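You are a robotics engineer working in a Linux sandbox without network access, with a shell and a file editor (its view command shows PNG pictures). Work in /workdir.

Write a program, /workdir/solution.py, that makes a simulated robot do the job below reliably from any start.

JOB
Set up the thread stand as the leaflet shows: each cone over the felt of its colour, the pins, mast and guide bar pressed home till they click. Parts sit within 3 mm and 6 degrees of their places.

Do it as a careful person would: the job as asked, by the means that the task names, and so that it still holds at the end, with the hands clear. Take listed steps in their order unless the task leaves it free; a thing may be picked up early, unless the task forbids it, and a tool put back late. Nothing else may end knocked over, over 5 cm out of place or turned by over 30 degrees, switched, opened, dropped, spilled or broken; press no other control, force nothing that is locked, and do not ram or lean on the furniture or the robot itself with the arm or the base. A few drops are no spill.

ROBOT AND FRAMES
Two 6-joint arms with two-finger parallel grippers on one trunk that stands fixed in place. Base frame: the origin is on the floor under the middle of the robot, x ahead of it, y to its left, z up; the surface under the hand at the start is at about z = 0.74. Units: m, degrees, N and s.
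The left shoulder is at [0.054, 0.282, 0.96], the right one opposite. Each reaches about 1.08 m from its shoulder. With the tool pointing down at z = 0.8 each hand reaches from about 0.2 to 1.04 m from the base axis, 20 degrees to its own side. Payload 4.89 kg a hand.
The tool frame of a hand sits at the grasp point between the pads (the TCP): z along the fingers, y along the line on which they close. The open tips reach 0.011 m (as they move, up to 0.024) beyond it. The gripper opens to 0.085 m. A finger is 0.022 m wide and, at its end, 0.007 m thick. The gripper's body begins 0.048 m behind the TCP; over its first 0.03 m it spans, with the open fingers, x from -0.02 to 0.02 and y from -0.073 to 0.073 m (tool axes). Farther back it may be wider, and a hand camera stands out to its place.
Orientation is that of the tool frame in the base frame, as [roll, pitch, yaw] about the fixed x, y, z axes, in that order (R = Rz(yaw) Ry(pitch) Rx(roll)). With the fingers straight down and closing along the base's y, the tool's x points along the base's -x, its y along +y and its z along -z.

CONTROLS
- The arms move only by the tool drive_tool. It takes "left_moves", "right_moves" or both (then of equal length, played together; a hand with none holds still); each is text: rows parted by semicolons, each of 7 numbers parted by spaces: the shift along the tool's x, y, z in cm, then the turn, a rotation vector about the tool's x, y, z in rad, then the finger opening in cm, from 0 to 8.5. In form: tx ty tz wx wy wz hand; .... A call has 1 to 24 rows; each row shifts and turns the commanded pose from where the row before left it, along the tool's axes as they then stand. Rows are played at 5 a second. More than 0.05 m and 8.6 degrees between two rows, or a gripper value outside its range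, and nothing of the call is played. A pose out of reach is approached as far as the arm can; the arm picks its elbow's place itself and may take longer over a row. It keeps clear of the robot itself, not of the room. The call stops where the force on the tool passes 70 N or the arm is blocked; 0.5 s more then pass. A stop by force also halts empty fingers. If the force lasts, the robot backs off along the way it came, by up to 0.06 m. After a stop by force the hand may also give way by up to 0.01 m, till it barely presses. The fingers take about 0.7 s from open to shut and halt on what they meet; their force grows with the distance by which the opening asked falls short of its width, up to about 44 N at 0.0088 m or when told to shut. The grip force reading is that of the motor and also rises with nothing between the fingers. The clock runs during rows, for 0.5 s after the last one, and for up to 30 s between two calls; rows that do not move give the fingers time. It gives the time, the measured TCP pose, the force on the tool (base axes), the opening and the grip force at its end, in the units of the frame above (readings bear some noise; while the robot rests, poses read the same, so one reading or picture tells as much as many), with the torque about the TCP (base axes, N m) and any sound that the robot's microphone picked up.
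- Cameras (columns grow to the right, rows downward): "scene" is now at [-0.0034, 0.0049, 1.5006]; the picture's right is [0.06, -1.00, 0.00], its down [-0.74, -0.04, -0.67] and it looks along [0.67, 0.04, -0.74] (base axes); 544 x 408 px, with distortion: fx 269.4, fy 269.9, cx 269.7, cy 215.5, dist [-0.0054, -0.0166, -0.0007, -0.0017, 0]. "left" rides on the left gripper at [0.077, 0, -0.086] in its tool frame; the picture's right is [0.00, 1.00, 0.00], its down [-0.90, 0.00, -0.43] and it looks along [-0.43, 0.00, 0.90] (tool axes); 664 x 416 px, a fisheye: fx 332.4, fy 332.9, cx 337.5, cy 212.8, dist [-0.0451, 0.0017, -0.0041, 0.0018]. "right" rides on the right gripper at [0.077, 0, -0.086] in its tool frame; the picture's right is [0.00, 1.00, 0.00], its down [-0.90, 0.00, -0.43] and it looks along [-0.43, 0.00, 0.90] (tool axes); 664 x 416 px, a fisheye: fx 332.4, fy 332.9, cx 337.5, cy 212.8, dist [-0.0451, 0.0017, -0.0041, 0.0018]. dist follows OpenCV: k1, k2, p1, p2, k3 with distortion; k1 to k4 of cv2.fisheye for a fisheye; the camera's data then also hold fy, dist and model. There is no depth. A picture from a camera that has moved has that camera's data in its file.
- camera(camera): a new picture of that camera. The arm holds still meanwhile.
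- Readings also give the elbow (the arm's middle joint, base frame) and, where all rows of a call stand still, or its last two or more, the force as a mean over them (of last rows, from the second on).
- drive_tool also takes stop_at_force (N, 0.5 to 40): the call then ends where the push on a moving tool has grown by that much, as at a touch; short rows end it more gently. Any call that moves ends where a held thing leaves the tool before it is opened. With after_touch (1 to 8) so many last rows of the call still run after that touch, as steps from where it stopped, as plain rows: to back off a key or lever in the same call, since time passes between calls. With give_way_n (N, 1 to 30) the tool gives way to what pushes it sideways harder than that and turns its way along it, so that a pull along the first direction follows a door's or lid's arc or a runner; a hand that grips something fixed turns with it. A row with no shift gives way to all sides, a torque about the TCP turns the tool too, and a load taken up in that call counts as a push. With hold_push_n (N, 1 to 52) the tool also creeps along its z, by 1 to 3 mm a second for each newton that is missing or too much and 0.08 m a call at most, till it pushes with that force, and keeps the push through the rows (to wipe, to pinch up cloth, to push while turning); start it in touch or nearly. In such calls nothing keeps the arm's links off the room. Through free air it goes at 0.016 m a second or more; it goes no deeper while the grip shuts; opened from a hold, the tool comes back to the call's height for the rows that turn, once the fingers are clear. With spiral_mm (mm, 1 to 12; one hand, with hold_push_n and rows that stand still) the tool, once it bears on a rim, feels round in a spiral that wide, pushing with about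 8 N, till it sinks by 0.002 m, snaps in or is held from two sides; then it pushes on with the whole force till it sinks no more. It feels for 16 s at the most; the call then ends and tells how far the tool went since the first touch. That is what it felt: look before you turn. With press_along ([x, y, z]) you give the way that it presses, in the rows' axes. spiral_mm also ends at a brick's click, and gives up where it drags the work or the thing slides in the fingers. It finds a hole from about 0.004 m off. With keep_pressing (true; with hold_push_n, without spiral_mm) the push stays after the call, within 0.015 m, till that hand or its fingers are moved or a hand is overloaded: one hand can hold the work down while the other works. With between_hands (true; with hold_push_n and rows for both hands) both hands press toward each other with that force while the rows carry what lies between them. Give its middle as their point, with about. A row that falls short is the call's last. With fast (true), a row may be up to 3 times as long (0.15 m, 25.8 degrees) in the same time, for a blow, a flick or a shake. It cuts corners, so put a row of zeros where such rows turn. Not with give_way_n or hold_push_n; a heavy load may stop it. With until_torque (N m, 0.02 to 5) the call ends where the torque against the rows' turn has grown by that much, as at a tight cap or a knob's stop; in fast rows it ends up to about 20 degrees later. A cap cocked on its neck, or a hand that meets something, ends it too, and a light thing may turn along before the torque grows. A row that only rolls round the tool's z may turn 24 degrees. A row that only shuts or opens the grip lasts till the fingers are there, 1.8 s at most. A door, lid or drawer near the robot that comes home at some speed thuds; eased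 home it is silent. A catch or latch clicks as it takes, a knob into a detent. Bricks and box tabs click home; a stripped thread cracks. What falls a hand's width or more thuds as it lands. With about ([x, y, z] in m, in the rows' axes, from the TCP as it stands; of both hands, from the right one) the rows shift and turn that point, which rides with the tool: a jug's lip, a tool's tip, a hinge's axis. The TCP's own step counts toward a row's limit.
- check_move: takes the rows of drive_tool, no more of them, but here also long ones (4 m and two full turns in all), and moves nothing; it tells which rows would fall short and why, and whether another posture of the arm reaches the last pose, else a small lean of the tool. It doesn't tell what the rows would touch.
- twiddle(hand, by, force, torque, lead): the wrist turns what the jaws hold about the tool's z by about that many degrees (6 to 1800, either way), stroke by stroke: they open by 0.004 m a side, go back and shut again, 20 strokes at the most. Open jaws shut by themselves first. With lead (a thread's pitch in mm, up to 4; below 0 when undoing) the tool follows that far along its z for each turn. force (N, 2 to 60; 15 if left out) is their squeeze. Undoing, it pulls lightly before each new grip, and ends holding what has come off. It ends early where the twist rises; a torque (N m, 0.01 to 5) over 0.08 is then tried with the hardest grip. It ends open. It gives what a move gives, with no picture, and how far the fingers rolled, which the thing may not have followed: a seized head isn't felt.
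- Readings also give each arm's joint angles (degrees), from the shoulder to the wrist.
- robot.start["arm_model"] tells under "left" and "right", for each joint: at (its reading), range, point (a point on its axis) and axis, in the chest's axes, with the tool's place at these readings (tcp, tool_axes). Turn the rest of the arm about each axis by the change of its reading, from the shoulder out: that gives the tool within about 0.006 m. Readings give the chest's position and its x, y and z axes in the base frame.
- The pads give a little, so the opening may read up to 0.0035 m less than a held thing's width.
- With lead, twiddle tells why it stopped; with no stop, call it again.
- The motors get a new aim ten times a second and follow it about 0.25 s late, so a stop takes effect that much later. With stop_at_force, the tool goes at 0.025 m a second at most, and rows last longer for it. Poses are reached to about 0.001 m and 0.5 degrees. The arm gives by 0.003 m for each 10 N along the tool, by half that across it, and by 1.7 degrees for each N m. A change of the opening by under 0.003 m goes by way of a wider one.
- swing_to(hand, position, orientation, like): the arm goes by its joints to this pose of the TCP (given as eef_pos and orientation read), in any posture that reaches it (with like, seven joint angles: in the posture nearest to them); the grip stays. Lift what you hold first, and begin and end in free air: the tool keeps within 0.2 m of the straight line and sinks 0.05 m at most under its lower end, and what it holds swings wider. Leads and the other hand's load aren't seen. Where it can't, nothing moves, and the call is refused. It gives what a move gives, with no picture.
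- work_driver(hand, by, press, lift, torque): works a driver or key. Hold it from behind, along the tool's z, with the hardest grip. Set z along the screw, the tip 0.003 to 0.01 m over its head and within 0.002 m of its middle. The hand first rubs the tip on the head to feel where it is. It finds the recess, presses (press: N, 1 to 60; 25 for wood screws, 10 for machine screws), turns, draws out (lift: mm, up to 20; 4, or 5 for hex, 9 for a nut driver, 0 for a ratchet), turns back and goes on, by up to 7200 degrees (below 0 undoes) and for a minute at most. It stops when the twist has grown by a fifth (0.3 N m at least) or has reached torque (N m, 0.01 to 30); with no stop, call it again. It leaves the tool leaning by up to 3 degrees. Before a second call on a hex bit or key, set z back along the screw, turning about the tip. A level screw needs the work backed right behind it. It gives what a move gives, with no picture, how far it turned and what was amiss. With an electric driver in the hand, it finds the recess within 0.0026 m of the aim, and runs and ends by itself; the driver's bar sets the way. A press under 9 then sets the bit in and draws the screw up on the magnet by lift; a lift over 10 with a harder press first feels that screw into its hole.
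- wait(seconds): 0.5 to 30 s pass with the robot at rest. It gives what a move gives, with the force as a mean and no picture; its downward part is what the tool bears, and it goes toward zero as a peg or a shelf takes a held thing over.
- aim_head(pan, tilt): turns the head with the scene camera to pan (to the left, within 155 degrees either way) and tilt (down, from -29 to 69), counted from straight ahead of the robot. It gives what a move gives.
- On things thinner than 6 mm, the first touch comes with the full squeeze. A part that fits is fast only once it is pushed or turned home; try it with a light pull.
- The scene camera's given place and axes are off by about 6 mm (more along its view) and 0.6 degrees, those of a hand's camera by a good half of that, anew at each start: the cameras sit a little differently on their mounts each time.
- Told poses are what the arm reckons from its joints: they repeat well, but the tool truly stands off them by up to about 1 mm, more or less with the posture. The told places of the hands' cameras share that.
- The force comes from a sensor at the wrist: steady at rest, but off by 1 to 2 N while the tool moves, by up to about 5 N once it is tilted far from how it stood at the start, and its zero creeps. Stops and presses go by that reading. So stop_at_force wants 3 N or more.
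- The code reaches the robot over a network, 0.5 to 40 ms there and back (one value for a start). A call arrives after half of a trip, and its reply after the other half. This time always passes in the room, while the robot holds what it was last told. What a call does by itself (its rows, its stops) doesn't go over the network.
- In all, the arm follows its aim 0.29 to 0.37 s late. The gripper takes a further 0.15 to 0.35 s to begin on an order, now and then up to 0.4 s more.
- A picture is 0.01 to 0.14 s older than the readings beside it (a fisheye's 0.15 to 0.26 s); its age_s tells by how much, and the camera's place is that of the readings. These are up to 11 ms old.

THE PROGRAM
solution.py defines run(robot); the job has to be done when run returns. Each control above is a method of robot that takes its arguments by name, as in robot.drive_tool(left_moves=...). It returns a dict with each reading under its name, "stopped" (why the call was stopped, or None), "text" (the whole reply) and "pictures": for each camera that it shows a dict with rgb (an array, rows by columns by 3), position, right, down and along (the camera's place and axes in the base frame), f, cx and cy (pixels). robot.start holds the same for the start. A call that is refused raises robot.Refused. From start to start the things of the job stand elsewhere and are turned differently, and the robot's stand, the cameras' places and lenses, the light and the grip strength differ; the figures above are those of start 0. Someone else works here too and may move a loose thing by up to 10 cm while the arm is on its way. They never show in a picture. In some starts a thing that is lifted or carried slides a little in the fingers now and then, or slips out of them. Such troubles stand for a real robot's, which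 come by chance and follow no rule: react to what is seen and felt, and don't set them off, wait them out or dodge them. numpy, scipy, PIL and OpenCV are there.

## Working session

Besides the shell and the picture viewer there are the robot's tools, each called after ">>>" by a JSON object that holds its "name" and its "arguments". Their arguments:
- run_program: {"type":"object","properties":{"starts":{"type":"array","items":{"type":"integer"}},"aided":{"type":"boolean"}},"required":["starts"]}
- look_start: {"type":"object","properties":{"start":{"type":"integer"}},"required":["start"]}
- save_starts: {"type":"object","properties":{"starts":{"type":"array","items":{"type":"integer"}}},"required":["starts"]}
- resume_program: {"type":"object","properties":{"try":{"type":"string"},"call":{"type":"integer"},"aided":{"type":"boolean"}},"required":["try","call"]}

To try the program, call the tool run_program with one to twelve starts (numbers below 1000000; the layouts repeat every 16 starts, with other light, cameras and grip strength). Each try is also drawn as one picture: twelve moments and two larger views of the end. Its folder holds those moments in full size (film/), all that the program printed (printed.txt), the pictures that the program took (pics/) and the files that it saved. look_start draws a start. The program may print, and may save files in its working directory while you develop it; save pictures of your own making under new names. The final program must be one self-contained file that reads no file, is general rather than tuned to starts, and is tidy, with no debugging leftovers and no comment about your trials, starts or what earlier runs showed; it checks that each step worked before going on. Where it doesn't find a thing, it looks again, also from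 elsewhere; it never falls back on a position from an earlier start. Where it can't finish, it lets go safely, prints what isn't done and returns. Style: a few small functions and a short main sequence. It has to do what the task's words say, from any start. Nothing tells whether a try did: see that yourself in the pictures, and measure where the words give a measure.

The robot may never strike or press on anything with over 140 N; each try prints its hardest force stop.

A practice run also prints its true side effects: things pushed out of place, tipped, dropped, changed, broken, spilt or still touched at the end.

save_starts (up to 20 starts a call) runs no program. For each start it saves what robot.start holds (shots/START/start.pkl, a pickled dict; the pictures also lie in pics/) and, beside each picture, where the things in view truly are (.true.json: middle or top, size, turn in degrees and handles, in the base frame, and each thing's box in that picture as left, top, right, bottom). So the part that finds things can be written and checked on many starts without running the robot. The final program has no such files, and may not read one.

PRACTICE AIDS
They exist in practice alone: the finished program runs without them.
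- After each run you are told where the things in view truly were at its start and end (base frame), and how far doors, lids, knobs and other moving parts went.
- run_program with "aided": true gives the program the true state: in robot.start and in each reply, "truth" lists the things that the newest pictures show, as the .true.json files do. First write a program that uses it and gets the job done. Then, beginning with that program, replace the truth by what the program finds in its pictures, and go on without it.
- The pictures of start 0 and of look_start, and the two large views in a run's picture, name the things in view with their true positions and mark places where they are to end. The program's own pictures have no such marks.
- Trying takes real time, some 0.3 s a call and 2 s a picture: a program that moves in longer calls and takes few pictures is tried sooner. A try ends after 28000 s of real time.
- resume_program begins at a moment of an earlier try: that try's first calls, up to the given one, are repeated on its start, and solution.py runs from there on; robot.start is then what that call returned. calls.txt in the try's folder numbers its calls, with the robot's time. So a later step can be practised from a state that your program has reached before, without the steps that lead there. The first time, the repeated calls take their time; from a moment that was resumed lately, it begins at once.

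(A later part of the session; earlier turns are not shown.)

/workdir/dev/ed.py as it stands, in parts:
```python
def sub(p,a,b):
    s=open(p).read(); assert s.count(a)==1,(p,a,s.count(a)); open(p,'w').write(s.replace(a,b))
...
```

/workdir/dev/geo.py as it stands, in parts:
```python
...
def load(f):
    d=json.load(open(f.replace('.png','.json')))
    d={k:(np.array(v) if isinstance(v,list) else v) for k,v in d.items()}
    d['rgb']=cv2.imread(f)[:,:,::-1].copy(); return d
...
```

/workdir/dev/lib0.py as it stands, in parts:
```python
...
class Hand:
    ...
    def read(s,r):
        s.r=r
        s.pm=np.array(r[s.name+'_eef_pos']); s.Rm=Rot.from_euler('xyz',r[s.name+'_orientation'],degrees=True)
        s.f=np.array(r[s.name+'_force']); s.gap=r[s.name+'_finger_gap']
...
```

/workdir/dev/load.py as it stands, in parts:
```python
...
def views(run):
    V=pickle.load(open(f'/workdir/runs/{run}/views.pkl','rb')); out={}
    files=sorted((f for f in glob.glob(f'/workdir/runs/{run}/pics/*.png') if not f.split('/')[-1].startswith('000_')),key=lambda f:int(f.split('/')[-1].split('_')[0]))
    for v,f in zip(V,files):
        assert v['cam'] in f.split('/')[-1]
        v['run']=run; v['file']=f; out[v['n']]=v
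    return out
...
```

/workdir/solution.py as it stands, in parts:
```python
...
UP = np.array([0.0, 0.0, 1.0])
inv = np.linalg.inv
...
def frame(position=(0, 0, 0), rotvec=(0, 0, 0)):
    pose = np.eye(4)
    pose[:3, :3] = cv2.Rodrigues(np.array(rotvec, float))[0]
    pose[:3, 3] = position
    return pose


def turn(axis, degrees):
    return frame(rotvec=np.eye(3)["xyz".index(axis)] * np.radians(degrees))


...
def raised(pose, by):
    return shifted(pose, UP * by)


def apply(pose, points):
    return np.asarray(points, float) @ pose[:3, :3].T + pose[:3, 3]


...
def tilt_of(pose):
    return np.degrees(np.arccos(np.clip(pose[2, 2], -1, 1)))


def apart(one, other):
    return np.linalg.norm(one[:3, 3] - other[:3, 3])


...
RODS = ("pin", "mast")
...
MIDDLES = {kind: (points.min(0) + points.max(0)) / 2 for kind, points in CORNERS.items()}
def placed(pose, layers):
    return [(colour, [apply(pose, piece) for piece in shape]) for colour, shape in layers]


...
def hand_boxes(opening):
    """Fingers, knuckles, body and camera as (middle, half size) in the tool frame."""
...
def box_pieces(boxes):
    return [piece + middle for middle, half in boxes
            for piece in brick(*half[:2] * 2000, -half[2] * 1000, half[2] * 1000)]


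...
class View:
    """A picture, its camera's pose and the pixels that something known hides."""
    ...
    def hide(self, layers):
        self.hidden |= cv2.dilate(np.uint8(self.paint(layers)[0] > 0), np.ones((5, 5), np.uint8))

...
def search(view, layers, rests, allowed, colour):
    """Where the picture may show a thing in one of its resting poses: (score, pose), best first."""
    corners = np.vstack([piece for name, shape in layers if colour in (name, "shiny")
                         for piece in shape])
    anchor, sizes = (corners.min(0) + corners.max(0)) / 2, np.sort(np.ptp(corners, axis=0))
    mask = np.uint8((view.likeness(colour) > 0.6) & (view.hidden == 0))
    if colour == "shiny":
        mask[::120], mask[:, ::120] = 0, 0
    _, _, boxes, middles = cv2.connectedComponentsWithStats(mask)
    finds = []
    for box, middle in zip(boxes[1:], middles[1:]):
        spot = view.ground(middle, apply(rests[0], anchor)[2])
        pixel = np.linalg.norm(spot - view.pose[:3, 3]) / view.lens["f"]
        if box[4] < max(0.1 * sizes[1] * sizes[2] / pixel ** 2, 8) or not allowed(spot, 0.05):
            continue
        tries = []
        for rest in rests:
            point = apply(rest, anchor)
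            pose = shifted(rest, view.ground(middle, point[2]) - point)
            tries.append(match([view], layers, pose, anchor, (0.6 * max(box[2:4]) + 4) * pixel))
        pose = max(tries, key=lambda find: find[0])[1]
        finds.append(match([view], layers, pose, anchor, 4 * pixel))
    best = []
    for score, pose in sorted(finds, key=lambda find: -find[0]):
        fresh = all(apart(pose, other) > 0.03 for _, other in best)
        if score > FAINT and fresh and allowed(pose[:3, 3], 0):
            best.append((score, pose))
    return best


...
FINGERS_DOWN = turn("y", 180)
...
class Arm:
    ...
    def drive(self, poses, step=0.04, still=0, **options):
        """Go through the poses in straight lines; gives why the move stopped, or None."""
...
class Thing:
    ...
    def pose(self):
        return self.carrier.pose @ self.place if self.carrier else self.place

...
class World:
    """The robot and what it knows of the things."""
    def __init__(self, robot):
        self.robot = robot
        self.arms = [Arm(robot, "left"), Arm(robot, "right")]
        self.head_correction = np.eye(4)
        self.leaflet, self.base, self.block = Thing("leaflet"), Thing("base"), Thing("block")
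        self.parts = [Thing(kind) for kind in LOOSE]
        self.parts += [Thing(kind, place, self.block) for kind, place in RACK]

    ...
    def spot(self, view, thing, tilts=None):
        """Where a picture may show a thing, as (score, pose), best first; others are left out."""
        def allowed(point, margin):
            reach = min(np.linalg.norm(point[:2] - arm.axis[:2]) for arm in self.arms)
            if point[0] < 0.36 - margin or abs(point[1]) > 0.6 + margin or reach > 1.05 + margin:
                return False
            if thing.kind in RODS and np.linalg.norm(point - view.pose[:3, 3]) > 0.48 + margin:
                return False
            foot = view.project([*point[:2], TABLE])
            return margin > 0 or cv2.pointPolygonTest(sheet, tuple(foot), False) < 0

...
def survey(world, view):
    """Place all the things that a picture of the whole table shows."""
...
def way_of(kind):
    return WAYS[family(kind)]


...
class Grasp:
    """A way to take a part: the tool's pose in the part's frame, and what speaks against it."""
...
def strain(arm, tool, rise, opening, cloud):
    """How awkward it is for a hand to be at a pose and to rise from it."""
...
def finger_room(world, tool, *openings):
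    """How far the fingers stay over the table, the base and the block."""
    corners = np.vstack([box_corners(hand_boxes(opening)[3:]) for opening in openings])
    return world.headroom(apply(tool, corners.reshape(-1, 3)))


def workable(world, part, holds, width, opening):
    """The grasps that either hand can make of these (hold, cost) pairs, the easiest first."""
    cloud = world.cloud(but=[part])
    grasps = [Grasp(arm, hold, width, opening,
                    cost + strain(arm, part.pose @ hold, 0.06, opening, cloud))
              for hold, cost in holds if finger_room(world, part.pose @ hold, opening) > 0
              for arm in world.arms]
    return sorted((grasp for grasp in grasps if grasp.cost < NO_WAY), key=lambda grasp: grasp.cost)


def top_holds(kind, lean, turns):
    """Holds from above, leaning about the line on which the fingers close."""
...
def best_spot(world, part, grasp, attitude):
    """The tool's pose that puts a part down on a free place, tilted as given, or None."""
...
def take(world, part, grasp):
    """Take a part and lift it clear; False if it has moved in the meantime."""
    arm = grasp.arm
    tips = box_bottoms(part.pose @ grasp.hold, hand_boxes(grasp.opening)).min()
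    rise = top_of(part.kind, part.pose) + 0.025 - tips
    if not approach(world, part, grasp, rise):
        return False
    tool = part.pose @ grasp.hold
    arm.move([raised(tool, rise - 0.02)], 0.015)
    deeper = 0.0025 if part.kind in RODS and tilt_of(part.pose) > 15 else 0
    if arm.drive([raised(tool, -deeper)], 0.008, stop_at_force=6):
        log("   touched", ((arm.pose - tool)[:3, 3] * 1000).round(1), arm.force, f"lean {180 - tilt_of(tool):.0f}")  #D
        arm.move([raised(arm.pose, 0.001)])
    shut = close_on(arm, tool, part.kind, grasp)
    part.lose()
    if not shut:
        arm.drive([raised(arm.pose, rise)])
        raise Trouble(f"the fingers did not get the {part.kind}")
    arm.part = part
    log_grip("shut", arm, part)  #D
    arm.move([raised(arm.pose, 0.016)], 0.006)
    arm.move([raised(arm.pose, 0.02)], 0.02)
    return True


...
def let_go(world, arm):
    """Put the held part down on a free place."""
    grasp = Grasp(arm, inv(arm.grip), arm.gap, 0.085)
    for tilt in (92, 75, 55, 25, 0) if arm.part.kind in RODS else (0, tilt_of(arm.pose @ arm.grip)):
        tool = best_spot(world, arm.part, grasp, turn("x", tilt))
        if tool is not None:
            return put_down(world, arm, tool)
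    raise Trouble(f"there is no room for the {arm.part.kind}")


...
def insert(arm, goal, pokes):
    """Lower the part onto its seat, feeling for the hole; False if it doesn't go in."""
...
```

```bash
cd /workdir && awk '/===== mast/{f=1} f' runs/021_start127/log.txt | grep -v -E "guess|collar|travel|study" | cut -c1-175 | sed -n 6,46p; echo ------; grep -v -E "guess|collar" runs/021_start122/log.txt | sed -n '/DROP pin/,/nowhere/p' | grep -v -E "study tilt [0-9]+ pin 0\.[0-5]" | cut -c1-150 | head -44
```

```text
[129 313s]   drive left [0.658 0.282 0.949] gap 0.0 heard None | test drop 
[129 313s] TROUBLE the mast slipped out of the fingers
[138 331s] turnover mast: left cost 5.9 tilt 95->91 leans 30 26 rolls 59 -3 [0.5728 0.26   0.7721]
[143 372s] mast turned
[143 372s] shut mast gap 0.0059 F [-2.   2.1 14.2] snap
[158 401s] pass mast: left gives, cost 7.9 (6.8 0.2) at [0.019 0.    0.05 ] lean 30 / 0 meet 60 rolls -99 8 cross -0.0
[161 422s]    touched [-0.3 -0.7 10.9] [0.6 1.4 0.3] lean 30
[163 424s] TROUBLE the fingers did not get the mast
[175 476s] spotted tilt 91 mast 0.00 [0.6648 0.2614 0.7512] -180.0 err [-0.7  1.4  0.3] yaw 0.0 tilt 91
[177 483s] pass mast: left gives, cost 8.0 (5.4 0.2) at [ 0.019 -0.     0.08 ] lean 0 / 0 meet 45 rolls -106 13 cross -0.0
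[180 493s]    touched [-0.   0.4 14.4] [ 0.6 -0.2  1.9] lean 0
[182 495s] TROUBLE the fingers did not get the mast
[194 548s] spotted tilt 91 mast 0.00 [0.6647 0.2614 0.7512] -180.0 err [-0.8  1.4  0.3] yaw 0.0 tilt 91
[194 548s] spotted tilt 91 mast 0.00 [0.6315 0.2616 0.7512] -180.0 err [-34.    1.6   0.3] yaw 0.0 tilt 91
[205 585s] pass mast: left gives, cost 8.0 (5.4 0.2) at [0.019 0.    0.08 ] lean 0 / 0 meet 45 rolls -106 13 cross -0.0
[208 594s]    touched [ 0.5  0.1 14.4] [0.9 0.4 1.4] lean 0
[210 596s] TROUBLE the fingers did not get the mast
[222 648s] spotted tilt 91 mast 0.00 [0.6652 0.2616 0.7512] -180.0 err [-0.3  1.6  0.3] yaw 0.0 tilt 91
[222 648s] spotted tilt 91 mast 0.00 [0.6319 0.2616 0.7512] -180.0 err [-33.6   1.6   0.3] yaw 0.0 tilt 91
[233 688s] pass mast: right gives, cost 6.3 (4.3 1.2) at [-0.     0.021  0.07 ] lean 0 / 0 meet 45 rolls -75 -13 cross -0.0
[237 700s]    touched [ 0.3  0.1 16.7] [ 0.4 -0.5  2.8] lean 0
[239 701s] TROUBLE the fingers did not get the mast
[253 761s] spotted tilt 91 mast 0.00 [0.6652 0.2614 0.7512] -180.0 err [-0.3  1.4  0.3] yaw 0.0 tilt 91
[253 761s] spotted tilt 91 mast 0.00 [0.6318 0.2613 0.7512] -180.0 err [-33.7   1.3   0.3] yaw 0.0 tilt 91
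[264 795s] pass mast: right gives, cost 6.3 (4.3 1.2) at [0.    0.021 0.07 ] lean 0 / 0 meet 45 rolls -75 -13 cross -0.0
[268 806s]    touched [ 0.7 -0.6 16.5] [ 0.3 -0.4  3.2] lean 0
[270 808s] TROUBLE the fingers did not get the mast
[284 868s] spotted tilt 91 mast 0.00 [0.6652 0.2607 0.7512] -180.0 err [-0.3 -0.3  0.3] yaw 0.0 tilt 91
[286 874s] pass mast: left gives, cost 7.9 (6.8 0.2) at [0.019 0.    0.05 ] lean 30 / 0 meet 60 rolls -99 8 cross -0.0
[289 884s]    touched [-0.2 -0.5  4.6] [0.9 1.  1. ] lean 30
[291 887s] shut mast gap 0.0097 F [ 1.8  1.6 10.2] snap
[298 905s] mast turned
[298 905s]    gap 0.0
[301 911s] TROUBLE there is no room for the mast
[301 911s] RESULT mast 12 dropped False 8 614s
[301 911s] TROUBLE there is no room for the mast
[301 911s] TROUBLE there is no room for the mast
[301 911s] TROUBLE there is no room for the mast
[301 911s] TROUBLE there is no room for the mast
[302 911s] truth [('base', [0.491, 0.145, 0.749], 0), ('holder', [0.846, 0.183, 0.757], 0), ('yellow cone', [0.811, 0.038, 0.774], 0), ('cap', [0.823, -0.15, 0.747], 0), ('hol
------
[44 108s] DROP pin row 2 of 8
[44 108s]   drive left [0.624 0.177 0.91 ] gap 0.0 heard None | test drop 
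[44 108s] TROUBLE the pin slipped out of the fingers
[44 108s] travel left [0.625 0.177 0.892] cost 0.02 top 0.910
[47 114s] travel left [0.625 0.177 0.892] cost 0.00 top 0.892
[50 120s] travel left [0.625 0.177 0.892] cost 0.00 top 0.892
[53 125s] study tilt 95 pin 0.84 [0.6082 0.251  0.773 ] -5.4 err [-1.7 -1.   4.2] yaw 6.6 tilt 92
[53 125s] study tilt 97 pin 0.84 [0.6084 0.2512 0.7736] -5.6 err [-1.7 -0.7  3.6] yaw 6.4 tilt 92
[53 125s] study tilt 95 pin 0.84 [0.6083 0.2511 0.773 ] -5.5 err [-1.7 -1.   4.1] yaw 6.5 tilt 92
[53 125s] travel left [0.625 0.177 1.   ] cost 0.11 top 1.000
[56 160s] spotted tilt 80 pin 0.00 [0.6133 0.2525 0.7487] -10.0 err [-0.7  1.5 -6.1] yaw 2.0 tilt 92
[56 160s] travel left [0.604 0.202 0.897] cost 0.13 top 1.000
[59 171s] travel left [0.604 0.202 0.897] cost 0.00 top 0.897
[62 176s] travel left [0.604 0.202 0.897] cost 0.00 top 0.897
[65 181s] study tilt 92 pin 0.80 [0.6087 0.2487 0.7642] -6.0 err [-1.7 -3.5 -1.6] yaw 6.0 tilt 92
[65 181s] turnover pin: right cost 1.5 tilt 95->95 leans 0 1 rolls -44 -1 [ 0.6427 -0.3     0.77  ]
[65 181s] travel left [0.36 0.42 1.05] cost 0.48 top 1.050
[66 195s] travel right [0.605 0.221 0.831] cost 0.91 top 1.050
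[71 207s] shut pin gap 0.0077 F [-0.7 -0.3  0.2] 
[73 209s] travel right [ 0.643 -0.3    0.8  ] cost 0.64 top 0.873
[74 214s]   drive right [ 0.622 -0.3    0.842] gap 0.0 heard thud | stopped in row 19 (right hand): the held thing left the tool; the commanded pose i
[74 214s] TROUBLE the pin slipped out of the fingers
[74 214s] travel right [ 0.599 -0.3    0.89 ] cost 0.07 top 0.890
[77 219s] travel right [ 0.599 -0.3    0.89 ] cost 0.00 top 0.891
[80 224s] travel right [ 0.599 -0.3    0.89 ] cost 0.00 top 0.891
[83 230s] travel right [ 0.599 -0.3    1.   ] cost 0.11 top 1.000
[86 265s] spotted tilt 94 pin 0.00 [ 0.3882 -0.5135  0.7522] 80.0 err [  70.7 -111.6    0.1] yaw -19.0 tilt 95
[86 265s] travel right [ 0.44  -0.523  0.89 ] cost 0.38 top 1.000
[90 275s] travel right [ 0.44  -0.523  0.89 ] cost 0.00 top 0.890
[93 280s] travel right [ 0.44  -0.523  0.89 ] cost 0.00 top 0.890
[96 286s] travel right [ 0.36 -0.42  1.05] cost 0.29 top 1.050
[98 297s] travel right [ 0.45 -0.38  1.  ] cost 0.15 top 1.051
[101 300s] spotted tilt 106 pin 0.00 [ 0.6117 -0.5115  0.7728] 15.0 err [ 255.8 -149.2   10.3] yaw -84.0 tilt 95
[101 300s] travel right [ 0.625 -0.56   0.89 ] cost 0.36 top 1.000
[104 309s] travel right [ 0.625 -0.56   0.89 ] cost 0.00 top 0.891
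[107 314s] travel right [ 0.625 -0.56   0.89 ] cost 0.00 top 0.890
[110 319s] travel right [ 0.75 -0.38  1.  ] cost 0.33 top 1.000
[113 330s] spotted tilt 106 pin 0.00 [ 0.7255 -0.0921  0.7728] 180.0 err [   6.5 -318.6  -45.7] yaw -90.0 tilt 0
[113 330s] travel right [ 0.726 -0.042  0.892] cost 0.45 top 1.000
[116 339s] travel right [ 0.726 -0.042  0.892] cost 0.00 top 0.891
[119 344s] travel right [ 0.726 -0.042  0.892] cost 0.00 top 0.891
[122 350s] spotted tilt 106 pin 0.00 [ 0.8239 -0.5177  0.7728] 45.0 err [ 490.6 -142.4   10.3] yaw -54.0 tilt 95
[122 350s] travel right [ 0.86  -0.553  0.89 ] cost 0.53 top 0.891
[126 365s] travel right [ 0.86  -0.553  0.89 ] cost 0.00 top 0.890
```

```bash
cd /workdir && ls runs/021_start122/pics | grep png | sed -n '14,60p' | tr '\n' ' '; echo; ls runs/021_start127/pics | grep png | tail -22 | tr '\n' ' '
```

```text
044_left.png 048_left.png 060_left.png 064_left.png 067_left.png 071_left.png 075_left.png 078_left.png 082_left.png 097_right.png 100_right.png 104_right.png 108_right.png 112_right.png 116_right.png 119_right.png 122_scene.png 125_right.png 128_right.png 132_right.png 135_right.png 139_right.png 142_right.png 145_right.png 149_right.png 153_right.png 157_right.png 160_right.png 165_left.png 168_left.png 172_right.png 176_right.png 179_right.png 185_left.png 188_left.png 191_left.png 195_left.png 198_left.png 201_left.png 204_left.png 207_left.png 212_left.png 222_left.png 229_left.png 250_left.png 296_left.png 346_left.png 
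250_left.png 253_left.png 256_left.png 260_left.png 263_left.png 266_left.png 269_left.png 272_scene.png 283_left.png 286_left.png 290_left.png 293_left.png 297_left.png 300_left.png 303_left.png 305_scene.png 316_left.png 319_left.png 322_left.png 326_left.png 328_scene.png 344_scene.png 
```

```bash
cd /workdir && ls runs/021_start127/pics | grep png | sed -n '28,48p' | tr '\n' ' '; python3 - <<'EOF'
import cv2, numpy as np, glob
def g(r,n): 
    im=cv2.resize(cv2.imread(f'runs/021_start{r}/pics/{n}.png'),(531,333)); cv2.putText(im,f'{r} {n}',(5,18),0,0.6,(0,255,255),2); return im
a=[g(122,n) for n in ('108_right','122_scene','125_right')]
b=[g(127,n) for n in ('250_left','319_left','344_scene')]
cv2.imwrite('o.png',np.vstack([np.hstack(a),np.hstack(b)]))
EOF
```

```text
161_left.png 164_left.png 168_left.png 184_left.png 187_left.png 190_left.png 199_left.png 202_left.png 205_left.png 209_left.png 211_scene.png 219_left.png 222_left.png 226_left.png 230_left.png 233_left.png 236_left.png 239_left.png 242_scene.png 250_left.png 253_left.png 
```

View /workdir/o.png

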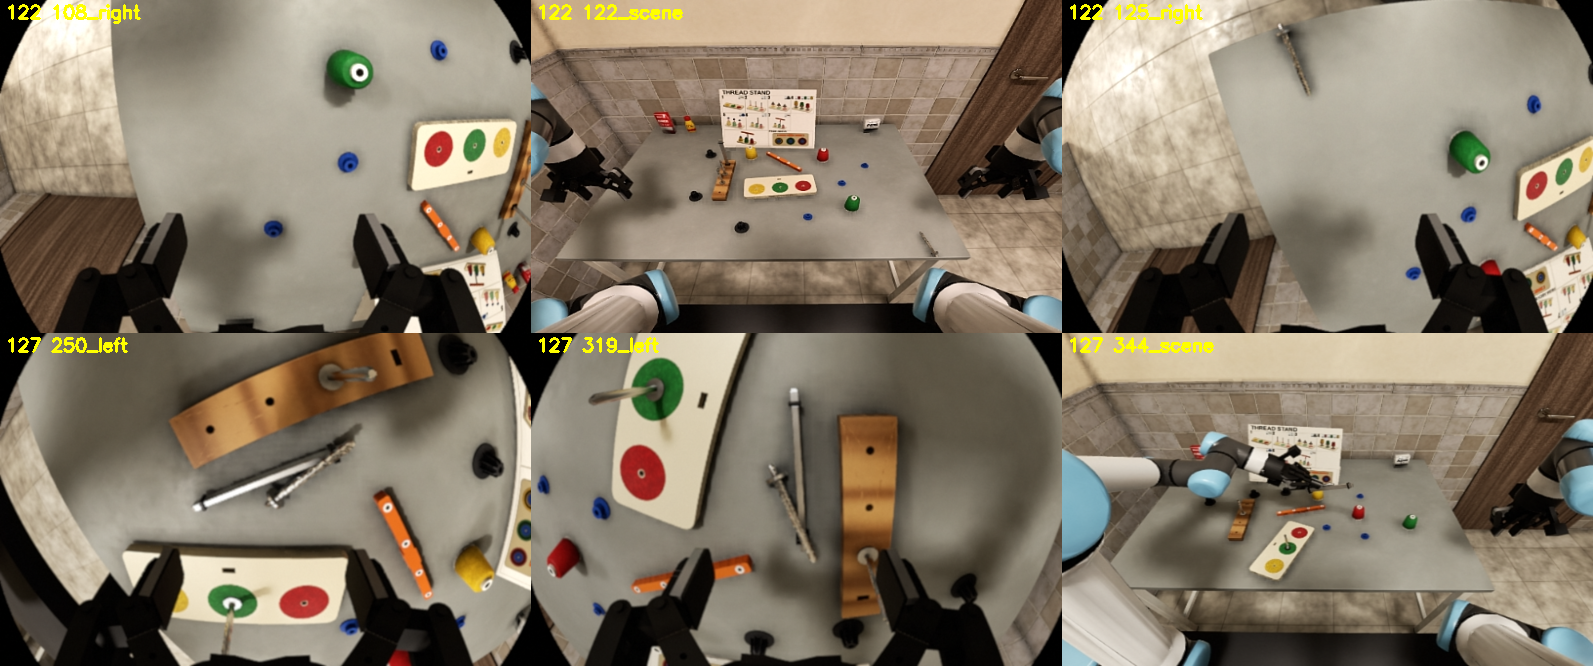

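```bash
cd /workdir && for s in 120 121 127; do echo "== $s"; grep -v -E "guess|collar|spotted|travel" runs/021_start$s/log.txt | sed -n '/DROP pin/,/RESULT pin/p' | grep -E "pass |turnover|plan |shut|passed|touched|TROUBLE|  drive" | cut -c1-150 | sed -n 3,10p; done; echo; for f in runs/0{05,06,07,08,09,10,11,12,14,15,16,18,21}_start*/log.txt; do [ -f $f ] && awk '/(pass|turnover) (pin|mast)/{m=$4; k=$3} /plan /{m=""} /shut (pin|mast)/{if(m!=""){print k, m, "taken"; h=k" "m; m=""} else h=""} /passed|DROP|RESULT|study/{h=""} /slipped/{if(h!="")print h, "slipped"; h=""}' $f; done | sort | uniq -c
```

```text
== 120
[53 104s] turnover pin: left cost 6.7 tilt 91->94 leans 30 27 rolls -65 8 [0.571 0.38  0.768]
[56 118s]    touched [0.5 0.1 4.4] [ 0.3 -0.4  0.5] lean 30
[58 120s] shut pin gap 0.0078 F [ 0.8 -0.7  0. ] 
[73 148s] pass pin: left gives, cost 1.8 (0.4 0.4) at [0.    0.019 0.028] lean 0 / 0 meet 47 rolls -103 13 cross -0.0
[77 166s] shut pin gap 0.0078 F [ 0.2 -0.1  0.3] 
[78 168s] TROUBLE the pin slipped out of the fingers
[87 184s] pass pin: left gives, cost 1.8 (0.4 0.4) at [0.    0.019 0.028] lean 0 / 0 meet 47 rolls -103 13 cross -0.0
[91 202s] shut pin gap 0.0078 F [ 0.1 -0.5 -0.1] 
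== 121
[78 202s] turnover pin: left cost 5.4 tilt 101->94 leans 10 17 rolls 35 145 [0.5559 0.1892 0.772 ]
[82 220s] shut pin gap 0.0075 F [0.3 0.7 0.5] 
[97 248s] pass pin: right gives, cost 1.9 (0.4 0.5) at [0.    0.019 0.028] lean 0 / 0 meet 47 rolls 103 -13 cross 0.0
[103 274s] shut pin gap 0.0075 F [-0.8  1.2 -0.1] 
[106 279s]   drive right [0.562 0.187 1.045] gap 0.0 heard thud | stopped in row 11 (right hand): the held thing left the tool; the commanded pose is 
[106 279s] TROUBLE the pin slipped out of the fingers
[116 300s] pass pin: right gives, cost 1.9 (0.4 0.5) at [-0.     0.019  0.028] lean 0 / 0 meet 47 rolls 103 -13 cross 0.0
[122 326s] shut pin gap 0.0075 F [-0.5 -0.1  0.7] thud
== 127
[55 134s] turnover pin: right cost 5.9 tilt 90->94 leans 12 9 rolls -22 1 [ 0.8038 -0.2977  0.7741]
[61 157s] shut pin gap 0.0081 F [0.3 0.2 2.2] 
[62 158s]   drive right [0.514 0.212 0.79 ] gap 0.0 heard None | stopped in row 3 (right hand): the held thing left the tool; the commanded pose is no
[62 158s] TROUBLE the pin slipped out of the fingers
[73 182s] turnover pin: right cost 5.9 tilt 90->94 leans 10 5 rolls -23 -1 [ 0.804 -0.3    0.773]
[79 206s] shut pin gap 0.0076 F [-0.2 -0.8  0.2] 
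[94 235s] pass pin: right gives, cost 2.0 (0.3 0.7) at [-0.     0.019  0.028] lean 0 / 0 meet 47 rolls 103 -13 cross 0.0
[98 252s] shut pin gap 0.0076 F [0.4 0.  0.2] 

      1 pass mast: slipped
     15 pass mast: taken
      2 pass pin: slipped
     25 pass pin: taken
     28 turnover mast: taken
      2 turnover pin: slipped
     27 turnover pin: taken
```

```bash
cd /workdir && python3 - <<'EOF'
exec(open('dev/ed.py').read())
sub(E,'''    """Put the held part down on a free place."""
    grasp = Grasp(arm, inv(arm.grip), arm.gap, 0.085)
    for tilt in (92, 75, 55, 25, 0) if arm.part.kind in RODS else (0, tilt_of(arm.pose @ arm.grip)):
        tool = best_spot(world, arm.part, grasp, turn("x", tilt))
''','''    """Put the held part down on a free place, as nearly at rest as the grip allows."""
    grasp = Grasp(arm, inv(arm.grip), arm.gap, 0.085)
    tilts = (92, 75, 55, 25) if arm.part.kind in RODS else (0,)
    attitudes = [turn("x", tilt) for tilt in tilts] + [FINGERS_DOWN @ arm.grip]
    for attitude in sorted(attitudes, key=lambda attitude: abs(tilt_of(attitude) - tilts[0]) // 10):
        tool = best_spot(world, arm.part, grasp, attitude)
''')
sub(E,'''    """The grasps that either hand can make of these (hold, cost) pairs, the easiest first."""
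    cloud = world.cloud(but=[part])
    grasps = [Grasp(arm, hold, width, opening,
                    cost + strain(arm, part.pose @ hold, 0.06, opening, cloud))
              for hold, cost in holds if finger_room(world, part.pose @ hold, opening) > 0
              for arm in world.arms]
''','''    """The grasps that either hand can make of these (hold, cost) pairs, the easiest first."""
    cloud, grasps = world.cloud(but=[part]), []
    for hold, cost in holds:
        tool = part.pose @ hold
        if finger_room(world, tool, opening) > 0:
            cost += 4 * sum(apart(tool, failed) < 0.02 for failed in world.failed_grasps)
            grasps += [Grasp(arm, hold, width, opening,
                             cost + strain(arm, tool, 0.06, opening, cloud)) for arm in world.arms]
''')
sub(E,'''    if not shut:
        arm.drive([raised(arm.pose, rise)])
''','''    if not shut:
        world.failed_grasps.append(tool)
        arm.drive([raised(arm.pose, rise)])
''')
sub(D,'''        self.head_correction = np.eye(4)
''','''        self.head_correction = np.eye(4)
        self.failed_grasps = []
''')
sub(D,'point[0] < 0.36 - margin','point[0] < 0.34 - margin')
sub(B,'allowed(pose[:3, 3], 0)','allowed(apply(pose, anchor), 0)')
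EOF
sed -i "1s/.*/EXPERIMENT=dict(drops=0,kinds=None)/" src/z_exp.py; python3 dev/build.py final && python3 dev/unused.py
cat > dev/t22.py <<'EOF'
import sys, pickle, cv2, numpy as np, glob, time
sys.path.insert(0,'/workdir')
from solution import *
def world_of(s):
    st=pickle.load(open(f'shots/{s}/start.pkl','rb'))
    class R: start=st
    return World(R())
# 1. the pin at the edge
V=pickle.load(open('runs/021_start122/views.pkl','rb'))
files=sorted(glob.glob('runs/021_start122/pics/*.png'))[3:]
w=world_of(10)
def view(i):
    v=V[i]; p=dict(v['lens']); p['rgb']=cv2.imread(files[i])[...,::-1].copy(); o=View(p); o.pose=v['cam_pose']
    if v['pose'] is not None: o.hide(placed(v['pose'],[(None,box_pieces(hand_boxes(v['gap'])[[0,3,4,5,6,7,8]]))]))
    return o
i=[k for k,f in enumerate(files) if '122_scene' in f][0]
survey(w,view(i)); pin=[p for p in w.parts if p.kind=='pin'][0]; pin.place=None; pin.carrier=None
for n in ('108_right','125_right'):
    k=[k for k,f in enumerate(files) if n in f][0]
    print(n,[(round(float(s),2),apply(p,MIDDLES['pin']).round(3)) for s,p in w.spot(view(k),pin)[:3]])
# 2. let_go for all sorts of grips
import solution
got=[]
solution.put_down=lambda world,arm,tool: got.append((round(tilt_of(tool@arm.grip)),round(180-tilt_of(tool))))
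for kind in ('pin','mast','bar','holder','cap','red cone'):
    part=[p for p in w.parts if p.kind==kind][0]; out=[]
    keep=(part.place,part.carrier); part.place=part.carrier=None
    holds=[top_holds(kind,l,4)[1] for l in (0,30)]
    for sp in (0,90,180,270):
        for lean in (0,30):
            holds.append(frame(UP*way_of(kind).waist)@turn('z',sp)@turn('y',90+lean)@frame((0,0,-0.018)))
    for h in holds:
        arm=w.arms[0]; arm.part=part; arm.grip=inv(h); arm.gap=0.01
        try: let_go(w,arm); out.append(got[-1])
        except Trouble as t: out.append('NONE')
    part.place,part.carrier=keep; arm.part=None
    print(kind,out)
EOF
python3 dev/t22.py
```

```text
1635 lines
108_right [(0.43, array([ 0.753, -0.523,  0.758])), (0.35, array([ 0.44 , -0.523,  0.748]))]
125_right [(0.63, array([ 0.364, -0.412,  0.748])), (0.43, array([ 0.625, -0.56 ,  0.758]))]
pin [(55, 55), (25, 55), (90, 0), (60, 0), (90, 0), (60, 0), (90, 0), (60, 0), (92, 2), (92, 32)]
mast [(55, 55), (25, 55), (90, 0), (60, 0), (90, 0), (60, 0), (90, 0), (60, 0), (92, 2), (92, 32)]
bar [(0, 0), (0, 30), (90, 0), (60, 0), (90, 0), (60, 0), (90, 0), (60, 0), (90, 0), (60, 0)]
holder [(0, 0), (0, 30), (90, 0), (60, 0), (90, 0), (60, 0), (90, 0), (60, 0), (90, 0), (60, 0)]
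cap [(0, 0), (0, 30), (90, 0), (60, 0), (90, 0), (60, 0), (90, 0), (60, 0), (90, 0), (60, 0)]
red cone [(0, 0), (0, 30), (90, 0), (0, 60), (90, 0), (0, 60), (90, 0), (0, 60), (90, 0), (0, 60)]
```

```bash
cd /workdir && cp solution.py sol_final_c.py && cp -r src src_v8 && sed -i "1s/.*/EXPERIMENT=dict(drops=4,kinds=None)/" src/z_exp.py && python3 dev/build.py && python3 -c "import solution"
```

```text
1778 lines
```

>>> {"name": "run_program", "arguments": {"starts": [128,129,130,131,138,143], "aided": true}}

```text
start 128: the program ran to its end; ended at 912 s after 479 calls; force stops 0; side effects: none; picture: runs/022_start128/film.png
truly, at the start (base frame, m): thread stand base middle [0.695, 0.058, 0.749], turned -89.0 degrees; black cone holder middle [0.826, 0.428, 0.757], turned -139.0 degrees; yellow thread cone middle [0.86, -0.289, 0.774], turned -164.0 degrees; blue spool cap middle [0.69, -0.341, 0.747], turned 16.0 degrees; black cone holder middle [0.565, 0.278, 0.757], turned -143.0 degrees; green thread cone middle [0.454, -0.112, 0.774], turned 33.0 degrees; blue spool cap middle [0.794, -0.134, 0.747], turned 12.0 degrees; black cone holder middle [0.599, 0.426, 0.757], turned -102.0 degrees; red thread cone middle [0.538, 0.09, 0.774], turned 180.0 degrees; blue spool cap middle [0.789, -0.317, 0.747], turned -66.0 degrees; spool pin middle [0.666, 0.308, 0.804], turned -104.0 degrees; spool pin middle [0.719, 0.294, 0.804], turned -104.0 degrees; spool pin middle [0.772, 0.281, 0.804], turned -104.0 degrees; flat mast middle [0.835, 0.264, 0.832], turned -104.0 degrees; orange guide bar middle [0.833, 0.015, 0.748], turned -119.0 degrees; wooden pin block middle [0.753, 0.286, 0.752], turned -104.0 degrees
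truly, at the end (base frame, m): thread stand base middle [0.695, 0.058, 0.749], turned -89.0 degrees; black cone holder middle [0.777, -0.035, 0.757], turned 168.0 degrees; yellow thread cone middle [0.68, 0.146, 0.798], turned -132.0 degrees; blue spool cap middle [0.68, 0.145, 0.839], turned 17.0 degrees; black cone holder middle [0.681, 0.058, 0.778], turned -145.0 degrees; green thread cone middle [0.682, 0.057, 0.798], turned 64.0 degrees; blue spool cap middle [0.83, -0.077, 0.747], turned 52.0 degrees; black cone holder middle [0.68, 0.145, 0.778], turned -110.0 degrees; red thread cone middle [0.538, 0.09, 0.774], turned 180.0 degrees; blue spool cap middle [0.681, 0.058, 0.839], turned -123.0 degrees; spool pin middle [0.68, 0.146, 0.799], turned -104.0 degrees; spool pin middle [0.681, 0.058, 0.799], turned -104.0 degrees; spool pin middle [0.682, -0.03, 0.799], turned -89.0 degrees; flat mast middle [0.733, 0.059, 0.827], turned -89.0 degrees; orange guide bar middle [0.733, 0.059, 0.904], turned -89.0 degrees
pin ok
pin ok
pin ok
holder ok
holder FAILED
cap ok
bar ok

start 129: the program ran to its end; ended at 1159 s after 494 calls; force stops 0; side effects: none; picture: runs/022_start129/film.png
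truly, at the start (base frame, m): thread stand base middle [0.648, 0.089, 0.749], turned 24.0 degrees; black cone holder middle [0.551, 0.247, 0.757], turned 124.0 degrees; yellow thread cone middle [0.946, -0.047, 0.774], turned 36.0 degrees; blue spool cap middle [1.044, -0.192, 0.747], turned -74.0 degrees; black cone holder middle [0.672, 0.457, 0.757], turned -12.0 degrees; green thread cone middle [0.688, -0.274, 0.774], turned 101.0 degrees; blue spool cap middle [0.866, 0.015, 0.747], turned 45.0 degrees; black cone holder middle [0.844, 0.432, 0.757], turned -120.0 degrees; red thread cone middle [0.643, -0.129, 0.774], turned 33.0 degrees; blue spool cap middle [0.865, -0.179, 0.747], turned 152.0 degrees; spool pin middle [0.735, 0.314, 0.804], turned -82.0 degrees; spool pin middle [0.79, 0.321, 0.804], turned -82.0 degrees; spool pin middle [0.844, 0.329, 0.804], turned -82.0 degrees; flat mast middle [0.909, 0.338, 0.832], turned -82.0 degrees; orange guide bar middle [0.929, 0.116, 0.748], turned -147.0 degrees; wooden pin block middle [0.825, 0.326, 0.752], turned -82.0 degrees
truly, at the end (base frame, m): thread stand base middle [0.638, 0.101, 0.749], turned 28.0 degrees; black cone holder middle [0.567, 0.047, 0.778], turned 59.0 degrees; yellow thread cone middle [0.568, 0.047, 0.798], turned 110.0 degrees; blue spool cap middle [0.723, 0.129, 0.839], turned 125.0 degrees; black cone holder middle [0.645, 0.088, 0.778], turned -81.0 degrees; green thread cone middle [0.645, 0.088, 0.798], turned 174.0 degrees; blue spool cap middle [0.567, 0.047, 0.839], turned 44.0 degrees; black cone holder middle [0.723, 0.13, 0.778], turned -163.0 degrees; red thread cone middle [0.723, 0.13, 0.798], turned 83.0 degrees; blue spool cap middle [0.645, 0.088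, 0.839], turned -105.0 degrees; spool pin middle [0.567, 0.047, 0.799], turned -107.0 degrees; spool pin middle [0.645, 0.088, 0.798], turned -152.0 degrees; spool pin middle [0.722, 0.129, 0.799], turned -153.0 degrees; flat mast middle [0.62, 0.134, 0.827], turned 28.0 degrees; orange guide bar middle [0.62, 0.134, 0.904], turned 28.0 degrees
pin ok
cap ok
mast ok
bar ok

start 130: the program ran to its end; ended at 1031 s after 564 calls; force stops 0; side effects: none; picture: runs/022_start130/film.png
truly, at the start (base frame, m): thread stand base middle [0.59, 0.031, 0.749], turned -3.0 degrees; black cone holder middle [0.737, 0.312, 0.757], turned 69.0 degrees; yellow thread cone middle [0.884, -0.138, 0.774], turned -88.0 degrees; blue spool cap middle [0.798, -0.097, 0.747], turned 36.0 degrees; black cone holder middle [0.52, 0.321, 0.757], turned 82.0 degrees; green thread cone middle [0.602, -0.136, 0.774], turned -177.0 degrees; blue spool cap middle [0.779, -0.317, 0.747], turned 100.0 degrees; black cone holder middle [0.841, 0.43, 0.757], turned 151.0 degrees; red thread cone middle [0.801, 0.066, 0.774], turned -128.0 degrees; blue spool cap middle [0.663, -0.142, 0.747], turned -176.0 degrees; spool pin middle [0.56, 0.168, 0.804], turned -86.0 degrees; spool pin middle [0.615, 0.172, 0.804], turned -86.0 degrees; spool pin middle [0.67, 0.175, 0.804], turned -86.0 degrees; flat mast middle [0.734, 0.179, 0.832], turned -86.0 degrees; orange guide bar middle [0.948, 0.169, 0.748], turned -105.0 degrees; wooden pin block middle [0.65, 0.174, 0.752], turned -86.0 degrees
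truly, at the end (base frame, m): thread stand base middle [0.589, 0.031, 0.749], turned -3.0 degrees; black cone holder middle [0.589, 0.017, 0.778], turned -27.0 degrees; yellow thread cone middle [0.501, 0.022, 0.798], turned -64.0 degrees; blue spool cap middle [0.589, 0.017, 0.839], turned 109.0 degrees; black cone holder middle [0.501, 0.021, 0.778], turned -15.0 degrees; green thread cone middle [0.59, 0.018, 0.798], turned -152.0 degrees; blue spool cap middle [0.501, 0.021, 0.839], turned -172.0 degrees; black cone holder middle [0.677, 0.013, 0.778], turned 43.0 degrees; red thread cone middle [0.677, 0.013, 0.798], turned -119.0 degrees; blue spool cap middle [0.677, 0.013, 0.839], turned -104.0 degrees; spool pin middle [0.501, 0.021, 0.799], turned -20.0 degrees; spool pin middle [0.589, 0.017, 0.799], turned -31.0 degrees; flat mast middle [0.591, 0.069, 0.827], turned -2.0 degrees; orange guide bar middle [0.591, 0.069, 0.904], turned -3.0 degrees
yellow cone ok
green cone ok
red cone ok
mast ok
bar ok

start 131: the program ran to its end; ended at 1027 s after 476 calls; force stops 0; side effects: none; picture: runs/022_start131/film.png
truly, at the start (base frame, m): thread stand base middle [0.732, 0.013, 0.749], turned -86.0 degrees; black cone holder middle [0.764, 0.45, 0.757], turned -150.0 degrees; yellow thread cone middle [0.757, -0.189, 0.774], turned 177.0 degrees; blue spool cap middle [0.86, -0.305, 0.747], turned -172.0 degrees; black cone holder middle [0.457, 0.263, 0.757], turned 31.0 degrees; green thread cone middle [0.474, -0.107, 0.774], turned 22.0 degrees; blue spool cap middle [0.657, -0.274, 0.747], turned -95.0 degrees; black cone holder middle [0.556, 0.205, 0.757], turned -107.0 degrees; red thread cone middle [0.613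, 0.115, 0.774], turned 81.0 degrees; blue spool cap middle [0.898, 0.024, 0.747], turned 169.0 degrees; spool pin middle [0.677, 0.323, 0.804], turned -111.0 degrees; spool pin middle [0.728, 0.304, 0.804], turned -111.0 degrees; spool pin middle [0.78, 0.284, 0.804], turned -111.0 degrees; flat mast middle [0.84, 0.262, 0.832], turned -111.0 degrees; orange guide bar middle [0.611, -0.074, 0.748], turned 82.0 degrees; wooden pin block middle [0.761, 0.291, 0.752], turned -111.0 degrees
truly, at the end (base frame, m): thread stand base middle [0.732, 0.013, 0.749], turned -86.0 degrees; black cone holder middle [0.725, -0.076, 0.778], turned -156.0 degrees; yellow thread cone middle [0.712, 0.099, 0.798], turned -148.0 degrees; blue spool cap middle [0.725, -0.076, 0.839], turned -166.0 degrees; black cone holder middle [0.712, 0.1, 0.778], turned -111.0 degrees; green thread cone middle [0.718, 0.011, 0.798], turned 26.0 degrees; blue spool cap middle [0.712, 0.099, 0.839], turned -91.0 degrees; black cone holder middle [0.718, 0.012, 0.778], turned -151.0 degrees; red thread cone middle [0.726, -0.076, 0.798], turned 55.0 degrees; blue spool cap middle [0.719, 0.012, 0.839], turned -172.0 degrees; spool pin middle [0.712, 0.1, 0.799], turned -11.0 degrees; spool pin middle [0.718, 0.012, 0.799], turned -116.0 degrees; flat mast middle [0.77, 0.016, 0.827], turned -86.0 degrees; orange guide bar middle [0.77, 0.016, 0.904], turned 94.0 degrees
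pin ok
holder ok
holder ok
mast ok
bar ok

start 138: the program ran to its end; ended at 1406 s after 581 calls; force stops 0; side effects: none; picture: runs/022_start138/film.png
truly, at the start (base frame, m): thread stand base middle [0.654, 0.058, 0.749], turned -84.0 degrees; black cone holder middle [0.446, 0.177, 0.757], turned -104.0 degrees; yellow thread cone middle [0.867, 0.19, 0.774], turned 69.0 degrees; blue spool cap middle [0.678, -0.184, 0.747], turned 100.0 degrees; black cone holder middle [0.601, 0.369, 0.757], turned -170.0 degrees; green thread cone middle [0.54, -0.199, 0.774], turned 35.0 degrees; blue spool cap middle [0.796, -0.297, 0.747], turned 36.0 degrees; black cone holder middle [0.884, 0.375, 0.757], turned -177.0 degrees; red thread cone middle [0.848, -0.121, 0.774], turned 60.0 degrees; blue spool cap middle [0.494, -0.043, 0.747], turned -43.0 degrees; spool pin middle [0.609, 0.277, 0.804], turned -90.0 degrees; spool pin middle [0.664, 0.277, 0.804], turned -90.0 degrees; spool pin middle [0.719, 0.277, 0.804], turned -90.0 degrees; flat mast middle [0.784, 0.278, 0.832], turned -90.0 degrees; orange guide bar middle [0.825, 0.049, 0.748], turned 48.0 degrees; wooden pin block middle [0.699, 0.277, 0.752], turned -90.0 degrees
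truly, at the end (base frame, m): thread stand base middle [0.65, 0.058, 0.749], turned -83.0 degrees; black cone holder middle [0.636, 0.056, 0.778], turned -153.0 degrees; yellow thread cone middle [0.626, 0.143, 0.798], turned 45.0 degrees; blue spool cap middle [0.636, 0.056, 0.839], turned -14.0 degrees; black cone holder middle [0.626, 0.143, 0.778], turned 176.0 degrees; green thread cone middle [0.636, 0.055, 0.798], turned 41.0 degrees; blue spool cap middle [0.647, -0.031, 0.839], turned 42.0 degrees; black cone holder middle [0.646, -0.031, 0.778], turned -168.0 degrees; red thread cone middle [0.647, -0.03, 0.798], turned 120.0 degrees; blue spool cap middle [0.626, 0.143, 0.839], turned -8.0 degrees; spool pin middle [0.626, 0.143, 0.799], turned -83.0 degrees; spool pin middle [0.636, 0.056, 0.798], turned -84.0 degrees; spool pin middle [0.646, -0.031, 0.799], turned -84.0 degrees; flat mast middle [0.803, 0.132, 0.75], turned 6.0 degrees; orange guide bar middle [0.826, 0.048, 0.748], turned 47.0 degrees
holder ok
red cone ok
cap ok
mast FAILED

start 143: the program ran to its end; ended at 933 s after 464 calls; force stops 0; side effects: none; picture: runs/022_start143/film.png
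truly, at the start (base frame, m): thread stand base middle [0.491, 0.145, 0.749], turned -23.0 degrees; black cone holder middle [0.846, 0.183, 0.757], turned -117.0 degrees; yellow thread cone middle [0.811, 0.038, 0.774], turned -128.0 degrees; blue spool cap middle [0.823, -0.15, 0.747], turned -36.0 degrees; black cone holder middle [0.826, 0.319, 0.757], turned 39.0 degrees; green thread cone middle [0.622, -0.321, 0.774], turned -172.0 degrees; blue spool cap middle [0.61, -0.002, 0.747], turned -156.0 degrees; black cone holder middle [0.768, 0.498, 0.757], turned 26.0 degrees; red thread cone middle [0.679, -0.128, 0.774], turned 108.0 degrees; blue spool cap middle [0.562, -0.145, 0.747], turned -135.0 degrees; spool pin middle [0.556, 0.326, 0.804], turned -89.0 degrees; spool pin middle [0.611, 0.327, 0.804], turned -89.0 degrees; spool pin middle [0.666, 0.328, 0.804], turned -89.0 degrees; flat mast middle [0.731, 0.33, 0.832], turned -89.0 degrees; orange guide bar middle [0.711, 0.103, 0.748], turned -75.0 degrees; wooden pin block middle [0.646, 0.328, 0.752], turned -89.0 degrees
truly, at the end (base frame, m): thread stand base middle [0.491, 0.145, 0.749], turned -23.0 degrees; black cone holder middle [0.566, 0.098, 0.778], turned -43.0 degrees; yellow thread cone middle [0.404, 0.167, 0.798], turned -113.0 degrees; blue spool cap middle [0.566, 0.098, 0.839], turned 16.0 degrees; black cone holder middle [0.404, 0.167, 0.778], turned 22.0 degrees; green thread cone middle [0.486, 0.132, 0.798], turned -150.0 degrees; blue spool cap middle [0.404, 0.168, 0.839], turned -165.0 degrees; black cone holder middle [0.485, 0.132, 0.778], turned 84.0 degrees; red thread cone middle [0.567, 0.098, 0.798], turned 116.0 degrees; blue spool cap middle [0.485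, 0.133, 0.839], turned -86.0 degrees; spool pin middle [0.404, 0.167, 0.799], turned -25.0 degrees; spool pin middle [0.485, 0.132, 0.798], turned -23.0 degrees; flat mast middle [0.505, 0.18, 0.827], turned -23.0 degrees; orange guide bar middle [0.505, 0.18, 0.904], turned -23.0 degrees; wooden pin block middle [0.646, 0.328, 0.752], turned -89.0 degrees
holder ok
yellow cone ok
red cone ok
cap ok
bar ok
```

```bash
cd /workdir && echo == 128; grep -v -E "guess|collar|spotted|travel" runs/022_start128/log.txt | awk '/===== holder 5/{f=1} f{print} /RESULT holder 5/{exit}' | cut -c1-160 | head -30; grep RESULT runs/022_start128/log.txt | cut -c1-70
```

```text
== 128
[182 351s] ===== holder 5
[182 351s] plan holder: left cost 2.2 lean 0 roll -4
[186 362s] measured holder 0.90 [0.8253 0.4276 0.7401] -0.0 err [-0.7 -0.4  0.1] yaw -41.0 tilt 0
[189 367s] shut holder gap 0.0252 F [ 0.4 -0.2  0.3] 
[193 375s] DROP holder row 15 of 19
[193 375s]   drive left [ 0.684 -0.032  0.929] gap 0.0 heard None | test drop 
[193 375s] TROUBLE the holder slipped out of the fingers
[203 396s] study tilt 0 holder 0.00 [ 0.6835 -0.0319  0.74  ] 0.0 err [  2.5 -88.9 -21. ] yaw -35.0 tilt 0
[215 420s] study tilt 114 holder 0.45 [ 0.7858 -0.0428  0.7665] -106.2 err [-6.  -1.1 -6.5] yaw 86.8 tilt 28
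[225 442s] study tilt 106 holder 0.25 [ 1.0772 -0.4321  0.7629] 179.6 err [ 300.4 -378.8   -7.9] yaw 12.6 tilt 28
[242 477s] study tilt 0 holder 0.00 [ 0.4231 -0.4559  0.74  ] 0.0 err [-353.9 -418.9   -9. ] yaw 13.0 tilt 28
[252 497s] study tilt 0 holder 0.00 [ 0.9816 -0.429   0.74  ] 0.0 err [ 204.6 -392.    -9. ] yaw 13.0 tilt 28
[268 530s] study tilt 112 holder 0.01 [ 0.6093 -0.42    0.7634] -20.0 err [-173.1 -397.9   -9. ] yaw -7.0 tilt 28
[278 553s] study tilt 0 holder 0.00 [0.47   0.4616 0.74  ] 0.0 err [-210.   316.6  -21. ] yaw -70.0 tilt 1
[293 585s] study tilt 107 holder 0.15 [0.6292 0.1515 0.7664] -88.0 err [-67.    6.3 -16.6] yaw 22.0 tilt 1
[306 612s] study tilt 0 holder 0.00 [ 0.7045 -0.1964  0.74  ] 0.0 err [ -72.5 -159.4   -9. ] yaw 13.0 tilt 28
[316 632s] study tilt 0 holder 0.00 [ 0.5649 -0.0454  0.74  ] 0.0 err [-116.1 -102.4  -21. ] yaw -35.0 tilt 0
[331 660s] study tilt 112 holder 0.02 [0.4132 0.1713 0.7634] 60.0 err [-253.1   18.5  -21. ] yaw -10.0 tilt 1
[334 666s] TROUBLE the holder is nowhere to be seen
[334 666s] RESULT holder 5 dropped False 2 315s
[70 145s] RESULT pin 0 plain True 2 67s
[106 210s] RESULT pin 1 plain True 2 66s
[132 261s] RESULT pin 2 plain True 2 51s
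[182 351s] RESULT holder 4 dropped True 2 64s
[334 666s] RESULT holder 5 dropped False 2 315s
[434 829s] RESULT cap 10 dropped True 2 80s
[477 907s] RESULT bar 13 plain True 1 39s
```

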